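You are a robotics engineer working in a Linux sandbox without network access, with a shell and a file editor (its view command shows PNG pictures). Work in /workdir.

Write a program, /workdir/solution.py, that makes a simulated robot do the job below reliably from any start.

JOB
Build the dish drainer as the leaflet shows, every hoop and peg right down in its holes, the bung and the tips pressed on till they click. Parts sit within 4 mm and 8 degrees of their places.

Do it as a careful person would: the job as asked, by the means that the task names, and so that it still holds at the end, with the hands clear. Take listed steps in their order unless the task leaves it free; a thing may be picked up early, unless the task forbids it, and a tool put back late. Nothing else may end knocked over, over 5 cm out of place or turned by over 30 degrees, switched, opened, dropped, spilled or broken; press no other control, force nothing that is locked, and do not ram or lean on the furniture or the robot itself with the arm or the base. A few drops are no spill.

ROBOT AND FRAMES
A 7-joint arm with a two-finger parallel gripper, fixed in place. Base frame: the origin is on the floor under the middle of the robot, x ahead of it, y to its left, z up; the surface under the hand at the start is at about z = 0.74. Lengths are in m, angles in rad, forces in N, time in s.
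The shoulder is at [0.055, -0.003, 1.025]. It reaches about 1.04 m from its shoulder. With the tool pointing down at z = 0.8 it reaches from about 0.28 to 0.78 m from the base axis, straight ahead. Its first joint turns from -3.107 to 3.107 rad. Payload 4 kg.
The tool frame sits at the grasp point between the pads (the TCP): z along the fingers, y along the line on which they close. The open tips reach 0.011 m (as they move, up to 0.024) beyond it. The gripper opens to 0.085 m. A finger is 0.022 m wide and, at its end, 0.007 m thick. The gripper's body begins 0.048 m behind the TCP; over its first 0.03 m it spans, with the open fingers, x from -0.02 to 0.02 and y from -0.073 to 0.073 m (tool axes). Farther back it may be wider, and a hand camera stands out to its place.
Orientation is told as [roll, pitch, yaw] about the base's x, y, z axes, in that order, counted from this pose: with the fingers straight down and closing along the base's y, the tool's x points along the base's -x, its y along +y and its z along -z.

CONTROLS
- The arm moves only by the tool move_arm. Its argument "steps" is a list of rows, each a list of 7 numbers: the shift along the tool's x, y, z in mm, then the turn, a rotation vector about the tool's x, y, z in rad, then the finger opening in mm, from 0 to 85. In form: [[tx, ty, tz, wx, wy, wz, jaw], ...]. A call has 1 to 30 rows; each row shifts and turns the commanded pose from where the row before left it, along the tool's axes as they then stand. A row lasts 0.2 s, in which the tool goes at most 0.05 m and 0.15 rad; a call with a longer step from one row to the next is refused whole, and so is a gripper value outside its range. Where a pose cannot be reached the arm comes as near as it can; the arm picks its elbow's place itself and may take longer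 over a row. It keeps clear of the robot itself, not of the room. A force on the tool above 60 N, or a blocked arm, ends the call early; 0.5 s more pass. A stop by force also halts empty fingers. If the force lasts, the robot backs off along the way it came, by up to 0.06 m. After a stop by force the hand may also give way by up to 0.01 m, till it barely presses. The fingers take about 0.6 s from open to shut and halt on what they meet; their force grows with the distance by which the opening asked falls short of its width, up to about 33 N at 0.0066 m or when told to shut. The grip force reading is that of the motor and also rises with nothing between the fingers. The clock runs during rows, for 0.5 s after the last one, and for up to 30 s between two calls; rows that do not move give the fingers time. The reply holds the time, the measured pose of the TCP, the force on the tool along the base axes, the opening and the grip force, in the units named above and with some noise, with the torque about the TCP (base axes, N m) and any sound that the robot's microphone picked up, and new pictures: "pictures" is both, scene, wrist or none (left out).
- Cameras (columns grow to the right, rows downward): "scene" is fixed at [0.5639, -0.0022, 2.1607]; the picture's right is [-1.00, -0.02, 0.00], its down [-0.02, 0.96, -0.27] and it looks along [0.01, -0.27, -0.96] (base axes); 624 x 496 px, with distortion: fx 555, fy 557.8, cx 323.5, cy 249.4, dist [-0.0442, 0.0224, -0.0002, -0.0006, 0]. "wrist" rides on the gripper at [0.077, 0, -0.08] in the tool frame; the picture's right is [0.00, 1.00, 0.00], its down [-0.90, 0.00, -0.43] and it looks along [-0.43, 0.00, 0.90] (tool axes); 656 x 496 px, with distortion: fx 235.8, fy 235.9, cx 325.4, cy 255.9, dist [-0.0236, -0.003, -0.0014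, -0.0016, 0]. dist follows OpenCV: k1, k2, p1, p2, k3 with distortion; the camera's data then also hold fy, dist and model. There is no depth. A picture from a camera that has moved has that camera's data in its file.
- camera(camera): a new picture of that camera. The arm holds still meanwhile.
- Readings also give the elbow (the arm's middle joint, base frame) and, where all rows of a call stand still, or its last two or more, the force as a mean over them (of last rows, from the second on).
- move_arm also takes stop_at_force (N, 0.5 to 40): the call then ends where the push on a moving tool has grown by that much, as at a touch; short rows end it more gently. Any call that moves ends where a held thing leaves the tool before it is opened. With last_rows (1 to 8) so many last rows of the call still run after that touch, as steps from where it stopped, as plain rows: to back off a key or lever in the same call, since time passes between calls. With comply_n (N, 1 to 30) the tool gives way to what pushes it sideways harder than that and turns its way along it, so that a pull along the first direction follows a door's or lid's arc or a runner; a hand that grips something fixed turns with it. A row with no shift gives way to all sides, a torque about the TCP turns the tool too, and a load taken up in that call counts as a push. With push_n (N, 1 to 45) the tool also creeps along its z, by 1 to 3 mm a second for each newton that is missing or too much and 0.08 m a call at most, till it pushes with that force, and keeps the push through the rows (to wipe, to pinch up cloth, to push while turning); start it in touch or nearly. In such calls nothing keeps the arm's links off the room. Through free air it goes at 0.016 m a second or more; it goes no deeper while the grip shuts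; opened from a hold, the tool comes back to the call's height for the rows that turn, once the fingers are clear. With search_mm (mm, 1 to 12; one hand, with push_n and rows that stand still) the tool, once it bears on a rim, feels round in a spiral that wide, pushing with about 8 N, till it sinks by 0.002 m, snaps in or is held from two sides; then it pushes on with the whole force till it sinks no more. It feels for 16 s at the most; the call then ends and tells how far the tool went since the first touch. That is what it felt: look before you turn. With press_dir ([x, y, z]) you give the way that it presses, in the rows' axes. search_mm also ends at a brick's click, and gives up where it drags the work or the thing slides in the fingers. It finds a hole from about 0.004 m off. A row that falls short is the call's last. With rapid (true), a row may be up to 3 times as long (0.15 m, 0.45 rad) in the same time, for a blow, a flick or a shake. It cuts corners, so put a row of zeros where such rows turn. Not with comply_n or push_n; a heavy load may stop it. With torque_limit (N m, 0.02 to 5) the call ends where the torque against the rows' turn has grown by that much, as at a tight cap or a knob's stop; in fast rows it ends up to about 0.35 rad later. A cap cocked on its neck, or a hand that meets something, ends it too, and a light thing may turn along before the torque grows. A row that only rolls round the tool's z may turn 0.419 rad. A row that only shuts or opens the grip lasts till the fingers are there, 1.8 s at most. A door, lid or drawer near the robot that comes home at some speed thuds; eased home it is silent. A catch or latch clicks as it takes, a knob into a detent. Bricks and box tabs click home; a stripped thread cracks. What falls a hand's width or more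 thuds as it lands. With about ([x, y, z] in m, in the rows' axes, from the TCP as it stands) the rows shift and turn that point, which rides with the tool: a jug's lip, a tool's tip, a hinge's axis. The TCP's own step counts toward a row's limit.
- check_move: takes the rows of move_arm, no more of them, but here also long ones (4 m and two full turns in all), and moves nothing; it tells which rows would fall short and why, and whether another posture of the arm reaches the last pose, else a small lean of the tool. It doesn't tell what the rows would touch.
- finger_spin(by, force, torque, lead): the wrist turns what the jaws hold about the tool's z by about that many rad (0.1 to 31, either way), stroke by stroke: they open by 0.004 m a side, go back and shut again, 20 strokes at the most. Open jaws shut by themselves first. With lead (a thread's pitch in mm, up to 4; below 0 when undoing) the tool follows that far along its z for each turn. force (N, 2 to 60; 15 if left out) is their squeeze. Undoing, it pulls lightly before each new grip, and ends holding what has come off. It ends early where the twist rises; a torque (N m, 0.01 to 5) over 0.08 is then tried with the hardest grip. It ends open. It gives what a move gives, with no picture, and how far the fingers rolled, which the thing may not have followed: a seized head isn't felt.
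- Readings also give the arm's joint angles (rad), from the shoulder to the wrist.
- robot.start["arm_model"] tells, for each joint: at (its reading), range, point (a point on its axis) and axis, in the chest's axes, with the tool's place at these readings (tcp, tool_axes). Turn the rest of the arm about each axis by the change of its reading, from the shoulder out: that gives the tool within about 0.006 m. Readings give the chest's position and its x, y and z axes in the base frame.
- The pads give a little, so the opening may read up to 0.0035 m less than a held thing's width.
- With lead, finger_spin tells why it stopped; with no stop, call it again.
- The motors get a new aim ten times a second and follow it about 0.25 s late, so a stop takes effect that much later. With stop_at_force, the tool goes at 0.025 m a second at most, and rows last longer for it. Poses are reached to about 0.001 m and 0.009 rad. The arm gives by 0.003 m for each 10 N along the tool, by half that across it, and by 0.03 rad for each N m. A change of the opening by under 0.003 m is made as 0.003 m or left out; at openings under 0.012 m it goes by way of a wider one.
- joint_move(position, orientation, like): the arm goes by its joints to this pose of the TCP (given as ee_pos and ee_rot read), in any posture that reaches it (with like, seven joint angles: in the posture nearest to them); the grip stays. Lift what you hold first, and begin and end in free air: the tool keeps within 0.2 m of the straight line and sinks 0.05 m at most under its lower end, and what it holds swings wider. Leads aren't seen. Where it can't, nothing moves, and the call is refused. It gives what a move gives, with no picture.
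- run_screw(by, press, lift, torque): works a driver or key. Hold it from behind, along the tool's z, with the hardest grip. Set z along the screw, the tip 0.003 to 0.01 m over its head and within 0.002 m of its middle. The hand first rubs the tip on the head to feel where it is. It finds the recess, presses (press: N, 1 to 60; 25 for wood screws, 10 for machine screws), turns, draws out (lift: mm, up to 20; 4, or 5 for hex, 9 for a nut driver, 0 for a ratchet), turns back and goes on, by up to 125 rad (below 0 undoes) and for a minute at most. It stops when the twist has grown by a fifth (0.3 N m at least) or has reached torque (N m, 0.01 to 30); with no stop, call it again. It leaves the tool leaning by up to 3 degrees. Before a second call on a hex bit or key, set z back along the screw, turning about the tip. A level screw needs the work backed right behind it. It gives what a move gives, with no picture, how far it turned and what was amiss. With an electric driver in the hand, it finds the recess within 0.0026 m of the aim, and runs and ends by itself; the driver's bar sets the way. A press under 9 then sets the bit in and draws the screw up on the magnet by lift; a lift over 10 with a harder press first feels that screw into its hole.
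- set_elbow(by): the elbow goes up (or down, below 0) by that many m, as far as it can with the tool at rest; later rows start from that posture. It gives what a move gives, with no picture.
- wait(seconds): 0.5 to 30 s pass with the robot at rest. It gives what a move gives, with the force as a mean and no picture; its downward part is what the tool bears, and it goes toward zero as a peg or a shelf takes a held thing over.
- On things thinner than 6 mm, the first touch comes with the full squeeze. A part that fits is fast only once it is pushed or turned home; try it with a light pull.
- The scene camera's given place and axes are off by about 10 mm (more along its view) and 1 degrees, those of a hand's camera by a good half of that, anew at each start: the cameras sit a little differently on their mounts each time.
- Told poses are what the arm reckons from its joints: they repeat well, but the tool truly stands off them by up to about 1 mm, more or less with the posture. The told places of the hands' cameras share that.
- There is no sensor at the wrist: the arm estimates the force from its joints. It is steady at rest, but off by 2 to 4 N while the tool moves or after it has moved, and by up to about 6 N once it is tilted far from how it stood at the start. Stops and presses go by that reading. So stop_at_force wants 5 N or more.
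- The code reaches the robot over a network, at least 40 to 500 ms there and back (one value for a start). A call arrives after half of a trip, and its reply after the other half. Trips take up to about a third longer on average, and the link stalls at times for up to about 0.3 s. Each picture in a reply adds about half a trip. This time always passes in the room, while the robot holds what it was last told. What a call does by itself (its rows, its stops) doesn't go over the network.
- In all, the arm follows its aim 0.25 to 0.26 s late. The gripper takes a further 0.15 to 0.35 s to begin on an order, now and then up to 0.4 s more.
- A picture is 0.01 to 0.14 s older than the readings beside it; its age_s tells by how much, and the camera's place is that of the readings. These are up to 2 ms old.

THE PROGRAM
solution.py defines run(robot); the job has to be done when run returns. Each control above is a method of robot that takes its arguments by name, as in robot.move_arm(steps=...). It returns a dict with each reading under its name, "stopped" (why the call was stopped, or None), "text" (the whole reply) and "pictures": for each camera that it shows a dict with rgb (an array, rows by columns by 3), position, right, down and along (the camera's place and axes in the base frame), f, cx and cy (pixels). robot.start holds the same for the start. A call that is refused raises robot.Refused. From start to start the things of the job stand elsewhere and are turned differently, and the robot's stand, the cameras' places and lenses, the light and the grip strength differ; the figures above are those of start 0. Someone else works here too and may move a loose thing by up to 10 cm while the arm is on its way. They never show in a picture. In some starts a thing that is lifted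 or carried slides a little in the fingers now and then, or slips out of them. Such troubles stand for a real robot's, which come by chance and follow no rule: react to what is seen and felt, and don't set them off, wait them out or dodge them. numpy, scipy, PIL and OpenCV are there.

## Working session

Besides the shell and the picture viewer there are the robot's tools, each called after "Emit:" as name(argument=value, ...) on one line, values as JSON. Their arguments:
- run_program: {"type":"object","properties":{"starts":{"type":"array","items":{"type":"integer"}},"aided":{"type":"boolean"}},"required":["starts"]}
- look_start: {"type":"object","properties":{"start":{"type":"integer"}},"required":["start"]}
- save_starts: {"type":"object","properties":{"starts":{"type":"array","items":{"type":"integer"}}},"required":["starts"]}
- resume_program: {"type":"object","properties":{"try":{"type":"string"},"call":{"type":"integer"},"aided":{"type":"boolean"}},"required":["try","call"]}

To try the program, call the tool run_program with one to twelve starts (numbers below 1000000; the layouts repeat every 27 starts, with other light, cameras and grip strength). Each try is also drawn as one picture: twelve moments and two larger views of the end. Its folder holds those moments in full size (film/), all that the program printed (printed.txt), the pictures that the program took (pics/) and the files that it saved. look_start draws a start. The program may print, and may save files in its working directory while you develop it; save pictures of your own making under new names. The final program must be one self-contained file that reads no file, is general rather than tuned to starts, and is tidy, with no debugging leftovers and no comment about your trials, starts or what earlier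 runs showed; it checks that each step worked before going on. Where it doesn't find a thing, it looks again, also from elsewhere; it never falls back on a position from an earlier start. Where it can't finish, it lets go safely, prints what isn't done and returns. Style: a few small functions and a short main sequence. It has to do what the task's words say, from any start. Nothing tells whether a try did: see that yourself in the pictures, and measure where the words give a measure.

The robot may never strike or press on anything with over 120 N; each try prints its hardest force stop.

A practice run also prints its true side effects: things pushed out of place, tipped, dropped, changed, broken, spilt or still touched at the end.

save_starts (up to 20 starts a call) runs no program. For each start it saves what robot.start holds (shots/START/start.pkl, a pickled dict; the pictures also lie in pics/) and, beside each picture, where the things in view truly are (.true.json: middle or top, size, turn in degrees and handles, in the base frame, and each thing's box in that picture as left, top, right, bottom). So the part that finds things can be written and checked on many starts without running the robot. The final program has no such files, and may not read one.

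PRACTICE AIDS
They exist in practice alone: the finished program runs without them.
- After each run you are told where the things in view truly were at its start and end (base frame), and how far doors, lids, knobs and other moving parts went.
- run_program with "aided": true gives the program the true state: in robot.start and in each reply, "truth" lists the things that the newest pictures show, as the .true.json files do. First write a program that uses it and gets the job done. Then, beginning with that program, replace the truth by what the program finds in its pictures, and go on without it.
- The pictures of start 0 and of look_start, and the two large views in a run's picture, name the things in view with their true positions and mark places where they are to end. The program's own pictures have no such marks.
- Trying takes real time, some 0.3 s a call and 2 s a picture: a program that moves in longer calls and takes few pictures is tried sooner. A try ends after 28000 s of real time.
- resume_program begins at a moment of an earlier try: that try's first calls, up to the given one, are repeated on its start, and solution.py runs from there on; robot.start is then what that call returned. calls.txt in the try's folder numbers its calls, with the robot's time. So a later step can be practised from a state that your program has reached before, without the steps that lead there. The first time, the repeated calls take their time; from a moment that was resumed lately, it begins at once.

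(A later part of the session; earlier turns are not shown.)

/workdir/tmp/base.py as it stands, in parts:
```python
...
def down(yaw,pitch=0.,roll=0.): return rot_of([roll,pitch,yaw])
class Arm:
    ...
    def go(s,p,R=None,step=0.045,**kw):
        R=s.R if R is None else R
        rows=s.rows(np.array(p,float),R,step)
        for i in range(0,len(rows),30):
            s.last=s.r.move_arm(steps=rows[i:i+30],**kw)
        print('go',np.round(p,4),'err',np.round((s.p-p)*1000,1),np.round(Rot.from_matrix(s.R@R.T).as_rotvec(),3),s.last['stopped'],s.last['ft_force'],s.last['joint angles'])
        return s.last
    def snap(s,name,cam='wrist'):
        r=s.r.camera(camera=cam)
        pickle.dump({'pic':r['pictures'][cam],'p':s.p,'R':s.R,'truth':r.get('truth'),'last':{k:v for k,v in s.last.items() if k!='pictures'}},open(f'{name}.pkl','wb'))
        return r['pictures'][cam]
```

Emit:
run_program(starts=[3], aided=true)

```text
start 3: the program ran to its end; ended at 31 s after 26 calls; force stops 0; side effects: none; picture: runs/004_start3/film.png
truly, at the start (base frame, m): plate hoop middle [0.646, -0.105, 0.803], turned -135.0 degrees; plate hoop middle [0.623, -0.128, 0.803], turned -135.0 degrees; plate hoop middle [0.6, -0.151, 0.803], turned -135.0 degrees; plate hoop middle [0.578, -0.173, 0.803], turned -135.0 degrees; plate hoop middle [0.555, -0.196, 0.803], turned -135.0 degrees; plate hoop middle [0.532, -0.218, 0.803], turned -135.0 degrees; glass peg middle [0.25, -0.551, 0.814], turned -135.0 degrees; glass peg middle [0.217, -0.583, 0.814], turned -135.0 degrees; glass peg middle [0.185, -0.616, 0.814], turned -135.0 degrees; glass peg middle [0.152, -0.648, 0.814], turned -135.0 degrees; tall hoop middle [0.676, -0.252, 0.826], turned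 -135.0 degrees; cutlery cup middle [0.342, -0.703, 0.795], turned -37.0 degrees; cup divider middle [0.233, -0.709, 0.807], turned -135.0 degrees; peg tip middle [0.2, -0.494, 0.76], turned -135.0 degrees; peg tip middle [0.159, -0.524, 0.76], turned -135.0 degrees; peg tip middle [0.129, -0.565, 0.76], turned -135.0 degrees
truly, at the end (base frame, m): plate hoop middle [0.646, -0.105, 0.803], turned -135.0 degrees; plate hoop middle [0.623, -0.128, 0.803], turned -135.0 degrees; plate hoop middle [0.6, -0.151, 0.803], turned -135.0 degrees; plate hoop middle [0.578, -0.173, 0.803], turned -135.0 degrees; plate hoop middle [0.555, -0.196, 0.803], turned -135.0 degrees; plate hoop middle [0.532, -0.218, 0.803], turned -135.0 degrees; glass peg middle [0.217, -0.583, 0.814], turned -135.0 degrees; glass peg middle [0.185, -0.616, 0.814], turned -135.0 degrees; glass peg middle [0.152, -0.648, 0.814], turned -135.0 degrees; tall hoop middle [0.676, -0.252, 0.826], turned -135.0 degrees; cutlery cup middle [0.342, -0.703, 0.795], turned -37.0 degrees; cup divider middle [0.233, -0.709, 0.807], turned -135.0 degrees; peg tip middle [0.2, -0.494, 0.76], turned -135.0 degrees; peg tip middle [0.159, -0.524, 0.76], turned -135.0 degrees; peg tip middle [0.129, -0.565, 0.76], turned -135.0 degrees; peg tip middle [0.106, -0.6, 0.76], turned -178.0 degrees
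-0.162, 1.18, -2.976]
go [ 0.4497 -0.4076  0.98  ] err [ 0.3 -0.3 -0.5] [ 0.001  0.001 -0.002] None [0.1, -0.1, -0.6] [-0.663, 0.665, 0.291, 1.136, -0.183, 1.367, -2.995]
go [ 0.4497 -0.4076  0.88  ] err [0.1 0.2 1.1] [ 0.001 -0.001 -0.002] None [0.0, 0.1, 0.8] [-0.632, 0.754, 0.335, 1.312, -0.255, 1.117, -2.936]
go [ 0.4497 -0.4076  0.98  ] err [-0.3  0.3 -1.1] [-0.001 -0.001  0.003] None [0.3, 0.1, 0.0] [-0.621, 0.667, 0.374, 1.15, -0.232, 1.363, -2.955]
go [ 0.4497 -0.4076  0.98  ] err [ 0.3 -0.7 -0.3] [-0.005 -0.002 -0.003] None [1.0, -0.3, 0.4] [-0.387, 0.393, 0.592, 1.787, -0.506, 0.564, -2.672]
go [ 0.5416 -0.3581  0.98  ] err [0.1 1.1 0.1] [0.002 0.008 0.003] None [0.2, -1.0, 0.1] [-0.07, 0.473, 0.735, 1.768, -0.546, 0.459, -2.847]
go [ 0.4002 -0.4995  0.98  ] err [ 0.5  0.1 -0.7] [-0.001 -0.005 -0.004] None [0.3, -1.0, 1.8] [-0.717, 0.44, 0.473, 1.754, -0.796, 0.525, -2.231]
go [ 0.181  -0.5348  0.98  ] err [-0.5 -0.5 -0.2] [-0.001 -0.005  0.003] None [0.1, 0.7, -0.5] [-0.997, 0.675, 0.693, 1.223, -0.424, 1.384, -2.265]
go [ 0.1103 -0.4641  0.98  ] err [-0.2 -0.8  0.3] [0.002 0.008 0.003] None [0.5, -0.6, 0.4] [-0.997, 0.492, 0.723, 1.536, -0.328, 1.243, -2.157]
go [ 0.1103 -0.4641  0.9   ] err [-0.1 -0.5  0.1] [ 0.002 -0.005 -0.006] None [0.1, 0.5, 0.0] [-1.028, 0.585, 0.681, 1.676, -0.422, 1.035, -2.084]
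go [ 0.1103 -0.4641  0.98  ] err [0.5 0.7 1.2] [-0.004  0.001  0.003] None [0.5, 0.3, 0.6] [-0.981, 0.487, 0.74, 1.548, -0.339, 1.236, -2.149]
go [ 0.5911 -0.1671  0.98  ] err [ 1.2  0.  -0.6] [-0.001  0.001  0.003] None [-1.9, -0.2, -0.5] [0.239, 0.894, 1.292, 1.19, -0.846, 1.604, -3.06]
go [ 0.2659 -0.3086  0.98  ] err [-2.   0.3 -0.4] [ 0.001 -0.004  0.001] None [0.0, 0.6, 0.6] [0.002, 0.515, 1.463, 1.866, -0.543, 1.264, -2.3]
go [ 0.2659 -0.3086  0.85  ] err [-0.6  0.1 -0.2] [ 0.004  0.001 -0.006] None [0.7, 1.1, 0.7] [-0.192, 0.702, 1.199, 2.068, -0.82, 0.967, -2.093]
go [ 0.2659 -0.3086  0.98  ] err [0.9 0.8 0.3] [-0.006  0.    -0.001] None [-1.3, 0.3, 0.1] [0.016, 0.51, 1.457, 1.866, -0.536, 1.255, -2.323]
time_s: 30.8
ee_pos: [0.2668, -0.3078, 0.9803]
ee_rot: [-0.004, -0.004, -0.786]
ft_force: [-1.3, 0.3, 0.1]
wrist_torque: [-0.09, -0.29, -0.14]
gripper_width: 0.0852
grip_force: 0.0
joint angles: [0.016, 0.51, 1.457, 1.866, -0.536, 1.255, -2.323]
elbow: [0.2711, -0.0079, 1.389]
joints allow a turn about the tool's z of: [1.396, -5.934]
chest position: [-0.0001, 0.0, 1.0249]
chest axes: [[1.0, 0.0, 0.0], [0.0, 1.0, 0.0], [0.0, 0.0, 1.0]]
```

```bash
cd /workdir; ls runs/004_start3 runs/004_start3/*/; head -c 1500 runs/004_start3/calls.txt; cat > tmp/show.py <<'E'
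import sys,pickle,cv2,numpy as np
# usage: show.py out scale cols files...
out=sys.argv[1]; sc=float(sys.argv[2]); cols=int(sys.argv[3]); ims=[]
for f in sys.argv[4:]:
    if f.endswith('.pkl'): im=pickle.load(open(f,'rb'))['pic']['rgb'][...,::-1]
    else: im=cv2.imread(f)
    im=cv2.resize(im,(int(656*sc),int(496*sc)),interpolation=cv2.INTER_CUBIC)
    im=cv2.rotate(im,cv2.ROTATE_180)
    cv2.putText(im,f.split('/')[-1],(5,20),0,0.6,(0,255,255),2); ims.append(im)
while len(ims)%cols: ims.append(np.zeros_like(ims[0]))
cv2.imwrite(out,np.vstack([np.hstack(ims[i:i+cols]) for i in range(0,len(ims),cols)]))
E
python3 tmp/show.py tmp/a.png 1 3 runs/004_start3/v[0-8].pkl
```

```text
runs/004_start3:
calls.txt
film
film.png
pics
printed.txt
solution.py
v0.pkl
v1.pkl
v2.pkl
v3.pkl
v4.pkl
v5.pkl
v6.pkl
v7.pkl
v8.pkl
v9.pkl

runs/004_start3/film/:
00_0s.png
01_5s.png
02_5s.png
03_11s.png
04_11s.png
05_17s.png
06_17s.png
07_25s.png
08_25s.png
09_31s.png
10_31s.png
11_31s.png

runs/004_start3/pics/:
000_scene.json
000_scene.png
000_wrist.json
000_wrist.png
002_wrist.json
002_wrist.png
004_wrist.json
004_wrist.png
008_wrist.json
008_wrist.png
012_wrist.json
012_wrist.png
014_wrist.json
014_wrist.png
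016_wrist.json
016_wrist.png
019_wrist.json
019_wrist.png
022_wrist.json
022_wrist.png
026_wrist.json
026_wrist.png
029_wrist.json
029_wrist.png
1 2.4 s move_arm
2 2.6 s camera
3 3.9 s move_arm
4 4.1 s camera
5 5.2 s move_arm
6 6.5 s move_arm
7 6.7 s camera
8 8.9 s move_arm
9 10.6 s move_arm
10 10.8 s camera
11 12.1 s move_arm
12 12.3 s camera
13 14.9 s move_arm
14 15.1 s camera
15 17.0 s move_arm
16 17.1 s camera
17 19.3 s move_arm
18 20.5 s move_arm
19 20.6 s camera
20 21.8 s move_arm
21 25.2 s move_arm
22 25.4 s camera
23 27.9 s move_arm
24 29.3 s move_arm
25 29.4 s camera
26 30.8 s move_arm
```

View /workdir/tmp/a.png

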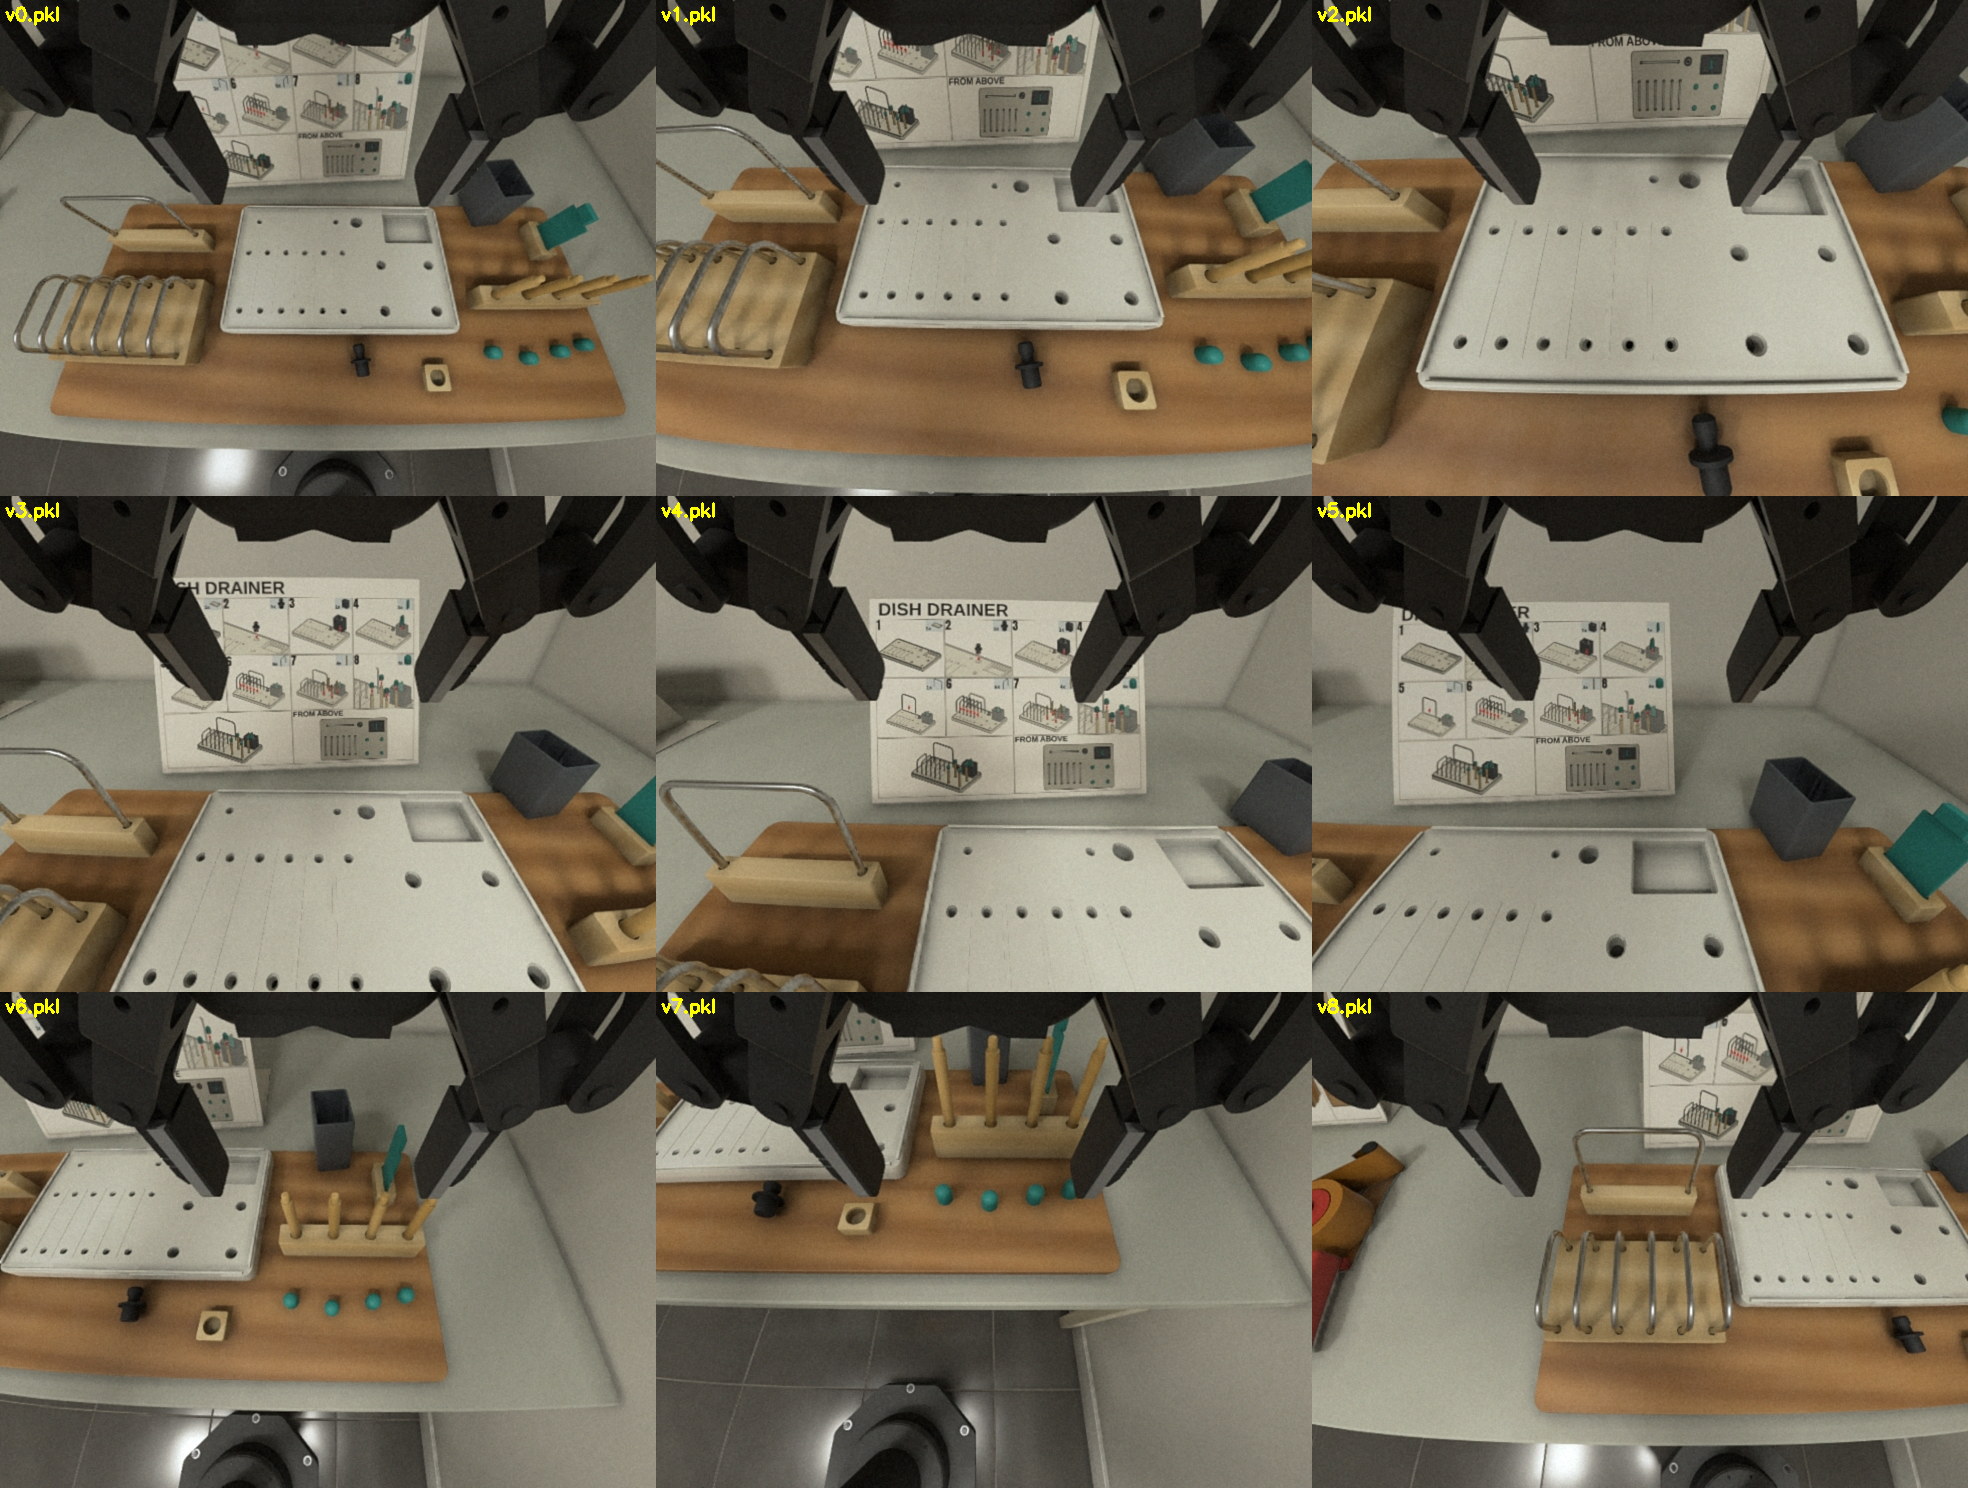

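```bash
cd /workdir; cat > tmp/geo.py <<'E'
import numpy as np, cv2, pickle
U=np.array([-1,-1,0])/np.sqrt(2); V=np.array([1,-1,0])/np.sqrt(2); Z=np.array([0,0,1.])
B=np.array([U,V,Z])
def load(f): return pickle.load(open(f,'rb'))
def KD(p): return np.array([[p['f'],0,p['cx']],[0,p['fy'],p['cy']],[0,0,1.]]),np.array(p['dist'],float)
def axes(p): return np.array([p['right'],p['down'],p['along']])
def proj(p,X):
    X=np.asarray(X,float); c=(X-p['position'])@axes(p).T
    x=c[...,0]/c[...,2]; y=c[...,1]/c[...,2]; k1,k2,p1,p2,k3=p['dist']; r=x*x+y*y
    d=1+k1*r+k2*r*r+k3*r**3
    return np.stack([p['f']*(x*d+2*p1*x*y+p2*(r+2*x*x))+p['cx'],p['fy']*(y*d+p1*(r+2*y*y)+2*p2*x*y)+p['cy']],-1)
def ray(p,px):
    K,D=KD(p); px=np.asarray(px,float); n=cv2.undistortPointsIter(px.reshape(-1,1,2),K,D,None,None,(3,50,1e-9)).reshape(-1,2)
    d=np.c_[n,np.ones(len(n))]@axes(p); d/=np.linalg.norm(d,axis=1)[:,None]
    return d.reshape(px.shape[:-1]+(3,))
def onz(p,px,z):
    d=ray(p,px); return p['position']+d*((z-p['position'][2])/d[...,2])[...,None]
def tri(obs):
    A=np.zeros((3,3));b=np.zeros(3)
    for p,px in obs:
        d=ray(p,px); M=np.eye(3)-np.outer(d,d); A+=M;b+=M@p['position']
    X=np.linalg.solve(A,b); return X,[np.round(proj(p,X)-px,1) for p,px in obs]
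def rect(p,o,a,b,w,h,res):
    i,j=np.meshgrid(np.arange(int(w/res)),np.arange(int(h/res)))
    X=o+i[...,None]*res*a+j[...,None]*res*b
    m=proj(p,X).astype(np.float32)
    return cv2.remap(p['rgb'],m[...,0],m[...,1],cv2.INTER_CUBIC)
E
cat > tmp/t1.py <<'E'
from geo import *
P=[load(f'../runs/004_start3/v{i}.pkl')['pic'] for i in range(10)]
def px(k,x,y): return (P[k],np.array([655-(x-656*(k%3)),495-(y-496*(k//3))],float))
o=np.array([0.676,-0.252,0])
for name,obs in dict(TL=[px(4,869,599),px(5,1392,603)],TR=[px(3,420,579),px(5,1669,603)],BL=[px(3,164,773),px(4,872,803),px(5,1395,804)],BR=[px(3,419,764),px(4,1146,795),px(5,1674,795)]).items():
    X,e=tri(obs); print(name,X,B@(X-o),e)
print(load('../runs/004_start3/v9.pkl')['truth'])
E
cd tmp; python3 t1.py
```

```text
TL [ 0.86310116 -0.43490868  1.00505794] [-0.00296453  0.26163646  1.00505794] [array([0.3, 1.8]), array([-0.6, -1.6])]
TR [ 0.58665029 -0.74790923  0.99891049] [0.41384057 0.28748099 0.99891049] [array([ 0.2, -0.6]), array([-0.1,  0.6])]
BL [ 0.75276918 -0.33517533  0.74591056] [0.00452983 0.11309785 0.74591056] [array([0.3, 0.3]), array([-0.2,  0.3]), array([-0.1, -0.6])]
BR [ 0.4777068  -0.64929272  0.73909964] [0.42114285 0.14071391 0.73909964] [array([ 1.1, -0.5]), array([-0.7,  0.8]), array([-0.5, -0.3])]
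[{'name': 'plate hoop', 'centre': [0.646, -0.105, 0.803], 'size': [0.006, 0.098, 0.099], 'yaw': -135.0, 'tilt': 0, 'foot_top_z': [0.754, 0.853]}, {'name': 'plate hoop', 'centre': [0.623, -0.128, 0.803], 'size': [0.006, 0.098, 0.099], 'yaw': -135.0, 'tilt': 0, 'foot_top_z': [0.754, 0.853]}, {'name': 'plate hoop', 'centre': [0.6, -0.151, 0.803], 'size': [0.006, 0.098, 0.099], 'yaw': -135.0, 'tilt': 0, 'foot_top_z': [0.754, 0.853]}, {'name': 'plate hoop', 'centre': [0.578, -0.173, 0.803], 'size': [0.006, 0.098, 0.099], 'yaw': -135.0, 'tilt': 0, 'foot_top_z': [0.754, 0.853]}, {'name': 'plate hoop', 'centre': [0.555, -0.196, 0.803], 'size': [0.006, 0.098, 0.099], 'yaw': -135.0, 'tilt': 0, 'foot_top_z': [0.754, 0.853]}, {'name': 'plate hoop', 'centre': [0.532, -0.218, 0.803], 'size': [0.006, 0.098, 0.099], 'yaw': -135.0, 'tilt': 0, 'foot_top_z': [0.754, 0.853]}, {'name': 'glass peg', 'centre': [0.25, -0.551, 0.814], 'size': [0.012, 0.012, 0.12], 'yaw': -135.0, 'tilt': 0, 'foot_top_z': [0.754, 0.874]}, {'name': 'glass peg', 'centre': [0.217, -0.583, 0.814], 'size': [0.012, 0.012, 0.12], 'yaw': -135.0, 'tilt': 0, 'foot_top_z': [0.754, 0.874]}, {'name': 'glass peg', 'centre': [0.185, -0.616, 0.814], 'size': [0.012, 0.012, 0.12], 'yaw': -135.0, 'tilt': 0, 'foot_top_z': [0.754, 0.874]}, {'name': 'glass peg', 'centre': [0.152, -0.648, 0.814], 'size': [0.012, 0.012, 0.12], 'yaw': -135.0, 'tilt': 0, 'foot_top_z': [0.754, 0.874]}, {'name': 'tall hoop', 'centre': [0.676, -0.252, 0.826], 'size': [0.138, 0.006, 0.144], 'yaw': -135.0, 'tilt': 0, 'foot_top_z': [0.754, 0.898]}, {'name': 'cutlery cup', 'centre': [0.342, -0.703, 0.795], 'size': [0.076, 0.054, 0.09], 'yaw': -37.0, 'tilt': 0, 'foot_top_z': [0.75, 0.84]}, {'name': 'cup divider', 'centre': [0.233, -0.709, 0.807], 'size': [0.008, 0.046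, 0.106], 'yaw': -135.0, 'tilt': 2, 'foot_top_z': [0.754, 0.86]}, {'name': 'peg tip', 'centre': [0.2, -0.494, 0.76], 'size': [0.018, 0.018, 0.021], 'yaw': -135.0, 'tilt': 0, 'foot_top_z': [0.75, 0.771]}, {'name': 'peg tip', 'centre': [0.159, -0.524, 0.76], 'size': [0.018, 0.018, 0.021], 'yaw': -135.0, 'tilt': 0, 'foot_top_z': [0.75, 0.771]}, {'name': 'peg tip', 'centre': [0.129, -0.565, 0.76], 'size': [0.018, 0.018, 0.021], 'yaw': -135.0, 'tilt': 0, 'foot_top_z': [0.75, 0.771]}]
```

```bash
cd /workdir; cat tmp/base.py > solution.py; cat >> solution.py <<'E'
def run(robot):
    a=Arm(robot)
    T=robot.start['truth']
    o=np.array([t for t in T if t['name']=='tall hoop'][0]['centre']); o[2]=0
    P=lambda u,v,z:o+u*U+v*V+z*Z
    y=-np.pi/4
    TL=np.array([0.8631,-0.4349,1.003]);TR=np.array([0.5867,-0.7479,1.000]);BL=np.array([0.7528,-0.3352,0.743])
    ex=TR-TL; ey=BL-TL; n=np.cross(ex,ey); n/=np.linalg.norm(n); n*=np.sign(n[2])
    k=0
    a.go(P(0.27,-0.1,1.05),down(y))
    R=down(y+0.06,-0.85)
    a.go(P(0.2,-0.0,1.05),R)
    for fy,fxs in [(0.25,(0.125,0.375,0.625,0.875)),(0.55,(0.875,0.625,0.375,0.125)),(0.85,(0.3,0.72))]:
        for fx in fxs:
            c=TL+fx*ex+fy*ey+n*0.135
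            a.go(c-R@np.array([0.077,0,-0.08]),R)
            a.snap(f'l{k}');k+=1
    a.go(P(0.27,-0.05,1.0),down(y))
    # close views of the parts
    a.go(P(0.30,-0.18,0.95),down(y,0.3))
    for u,v,z,pitch in [(0.30,-0.18,0.80,0.3),(0.30,-0.16,0.80,0.0),(0.33,-0.2,0.80,-0.3)]:
        a.go(P(u,v,z),down(y,pitch)); a.snap(f'b{k}');k+=1
    a.go(P(0.30,-0.18,0.95),down(y))
    for u,v,z,pitch in [(0.42,0.09,0.95,0.3),(0.44,0.08,0.89,0.3),(0.49,0.02,0.9,-0.2),(0.49,-0.07,0.91,-0.5)]:
        a.go(P(u,v,z),down(y,pitch)); a.snap(f'b{k}');k+=1
E
```

```text
(no output)
```

Emit:
run_program(starts=[3], aided=true)

```text
start 3: the program ran to its end; ended at 44 s after 39 calls; force stops 0; side effects: none; picture: runs/005_start3/film.png
truly, at the start (base frame, m): plate hoop middle [0.646, -0.105, 0.803], turned -135.0 degrees; plate hoop middle [0.623, -0.128, 0.803], turned -135.0 degrees; plate hoop middle [0.6, -0.151, 0.803], turned -135.0 degrees; plate hoop middle [0.578, -0.173, 0.803], turned -135.0 degrees; plate hoop middle [0.555, -0.196, 0.803], turned -135.0 degrees; plate hoop middle [0.532, -0.218, 0.803], turned -135.0 degrees; glass peg middle [0.25, -0.551, 0.814], turned -135.0 degrees; glass peg middle [0.217, -0.583, 0.814], turned -135.0 degrees; glass peg middle [0.185, -0.616, 0.814], turned -135.0 degrees; glass peg middle [0.152, -0.648, 0.814], turned -135.0 degrees; tall hoop middle [0.676, -0.252, 0.826], turned -135.0 degrees; cutlery cup middle [0.342, -0.703, 0.795], turned -37.0 degrees; cup divider middle [0.233, -0.709, 0.807], turned -135.0 degrees; peg tip middle [0.2, -0.494, 0.76], turned -135.0 degrees; peg tip middle [0.159, -0.524, 0.76], turned -135.0 degrees; peg tip middle [0.129, -0.565, 0.76],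 turned -135.0 degrees
truly, at the end (base frame, m): plate hoop middle [0.646, -0.105, 0.803], turned -135.0 degrees; plate hoop middle [0.623, -0.128, 0.803], turned -135.0 degrees; plate hoop middle [0.6, -0.151, 0.803], turned -135.0 degrees; plate hoop middle [0.578, -0.173, 0.803], turned -135.0 degrees; plate hoop middle [0.555, -0.196, 0.803], turned -135.0 degrees; plate hoop middle [0.532, -0.218, 0.803], turned -135.0 degrees; glass peg middle [0.25, -0.551, 0.814], turned -135.0 degrees; glass peg middle [0.217, -0.583, 0.814], turned -135.0 degrees; glass peg middle [0.185, -0.616, 0.814], turned -135.0 degrees; glass peg middle [0.152, -0.648, 0.814], turned -135.0 degrees; tall hoop middle [0.676, -0.252, 0.826], turned -135.0 degrees; cutlery cup middle [0.342, -0.703, 0.795], turned -37.0 degrees; cup divider middle [0.233, -0.709, 0.807], turned -135.0 degrees; peg tip middle [0.2, -0.494, 0.76], turned -135.0 degrees; peg tip middle [0.159, -0.524, 0.76], turned -135.0 degrees; peg tip middle [0.129, -0.565, 0.76], turned -135.0 degrees
906, 0.56, -2.501]
go [ 0.5885 -0.6802  1.0074] err [ 0.8  0.1 -0.4] [ 0.002  0.001 -0.001] None [1.2, -0.4, 0.7] [-0.794, 0.922, 0.476, 0.927, -0.951, 0.653, -2.363]
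go [ 0.5554 -0.6503  0.9294] err [ 0.3 -0.9 -1.1] [-0.004 -0.002 -0.   ] None [1.9, 0.5, 1.4] [-0.888, 0.876, 0.218, 1.251, -1.145, 0.37, -1.951]
go [ 0.6245 -0.5721  0.9302] err [-2.2 -0.5  0.9] [ 0.004 -0.001  0.001] None [2.0, 0.5, 0.6] [-0.675, 0.834, 0.281, 1.34, -1.136, 0.271, -2.086]
go [ 0.6936 -0.4938  0.9309] err [ 1.1  0.6 -0.2] [0.003 0.    0.002] None [2.5, 0.8, 0.9] [-0.387, 0.86, 0.476, 1.34, -1.087, 0.257, -2.349]
go [ 0.7627 -0.4156  0.9317] err [0.4 0.1 0.1] [-0.005 -0.002 -0.002] None [2.1, 1.5, 0.7] [-0.099, 0.955, 0.747, 1.271, -1.025, 0.33, -2.679]
go [ 0.6813 -0.4404  0.8532] err [-0.4 -0.3  0.2] [-0.002 -0.001 -0.002] None [0.2, 0.6, 0.5] [-0.604, 0.88, -0.056, 1.545, -0.857, -0.199, -2.367]
go [ 0.5652 -0.5719  0.8519] err [ 0.4 -0.2 -0.1] [-0.002  0.004  0.007] None [1.7, 0.8, 1.6] [-1.107, 0.923, -0.354, 1.522, -0.525, -0.126, -2.295]
go [ 0.4497 -0.4076  1.    ] err [ 0.2 -0.2  0.5] [ 0.001 -0.001 -0.004] None [-0.3, 0.7, -0.1] [-0.585, 0.667, 0.466, 1.096, -0.286, 1.438, -2.93]
go [ 0.3366 -0.3369  0.95  ] err [-0.4  0.1 -0.5] [ 0.003 -0.003  0.002] None [0.6, -1.6, 0.3] [-0.606, 0.627, 0.459, 1.393, -0.197, 1.477, -2.85]
go [ 0.3366 -0.3369  0.8   ] err [-0.1 -0.6 -0.1] [0.006 0.    0.002] None [-1.5, 0.1, 0.0] [-0.628, 0.833, 0.414, 1.552, -0.279, 1.129, -2.801]
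go [ 0.3507 -0.351   0.8   ] err [0.6 1.2 0.2] [-0.008  0.002 -0.007] None [-0.4, 0.7, 0.4] [-0.614, 0.684, 0.391, 1.82, -0.37, 0.705, -2.724]
go [ 0.3012 -0.3439  0.8   ] err [-0.1 -1.   0. ] [-0.001  0.002  0.001] None [0.2, 0.2, 0.4] [-1.012, 0.532, 0.0, 2.224, -0.602, 0.113, -2.325]
go [ 0.3366 -0.3369  0.95  ] err [-0.5 -0.   0.1] [0.001 0.001 0.001] None [-0.8, 0.6, -0.2] [-0.538, 0.414, 0.494, 1.7, -0.216, 1.082, -2.826]
go [ 0.4427 -0.6126  0.95  ] err [-31.6  83.2   0.1] [-0.065 -0.065  0.003] None [-0.9, -0.1, -0.7] [-0.944, 1.206, 0.48, 0.106, -0.414, 2.044, -2.909]
go [ 0.4214 -0.6197  0.89  ] err [-10.5  90.4  59.7] [-0.064 -0.064  0.003] None [-0.9, -0.2, -1.1] [-0.944, 1.206, 0.48, 0.108, -0.414, 2.042, -2.909]
go [ 0.3437 -0.6126  0.9   ] err [-0.5 -0.3  0.2] [ 0.004 -0.006 -0.005] None [-0.7, 1.1, 0.4] [-0.869, 0.934, 0.747, 1.04, -0.737, 1.218, -2.382]
go [ 0.28  -0.549  0.91 ] err [0.2 0.2 0.1] [-0.002  0.001  0.005] None [0.1, 0.1, 0.9] [-1.0, 0.574, 0.48, 1.74, -0.948, 0.653, -1.85]
```

```bash
cd /workdir/tmp; cat > t2.py <<'E'
from geo import *
TL=np.array([0.8631,-0.4349,1.003]);TR=np.array([0.5867,-0.7479,1.000]);BL=np.array([0.7528,-0.3352,0.743])
ex=TR-TL; ey=BL-TL
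k=0;out={}
for r,(fy,fxs) in enumerate([(0.25,(0.125,0.375,0.625,0.875)),(0.55,(0.875,0.625,0.375,0.125)),(0.85,(0.3,0.72))]):
    for fx in fxs:
        p=load(f'../runs/005_start3/l{k}.pkl')['pic'];k+=1
        a=ex/np.linalg.norm(ex);b=ey/np.linalg.norm(ey)
        out[(r,fx)]=rect(p,TL+fx*ex+fy*ey-a*0.065-b*0.055,a,b,0.13,0.11,0.0002)[...,::-1]
ims=[out[k] for k in sorted(out)]
cv2.imwrite('a.png',np.vstack([np.hstack(ims[0:2]),np.hstack(ims[2:4])]))
cv2.imwrite('b.png',np.vstack([np.hstack(ims[4:6]),np.hstack(ims[6:8]),np.hstack(ims[8:10])]))
E
python3 t2.py; cd ..; python3 tmp/show.py tmp/c.png 1 3 runs/005_start3/b1[0-2].pkl runs/005_start3/b1[356].pkl
```

```text
(no output)
```

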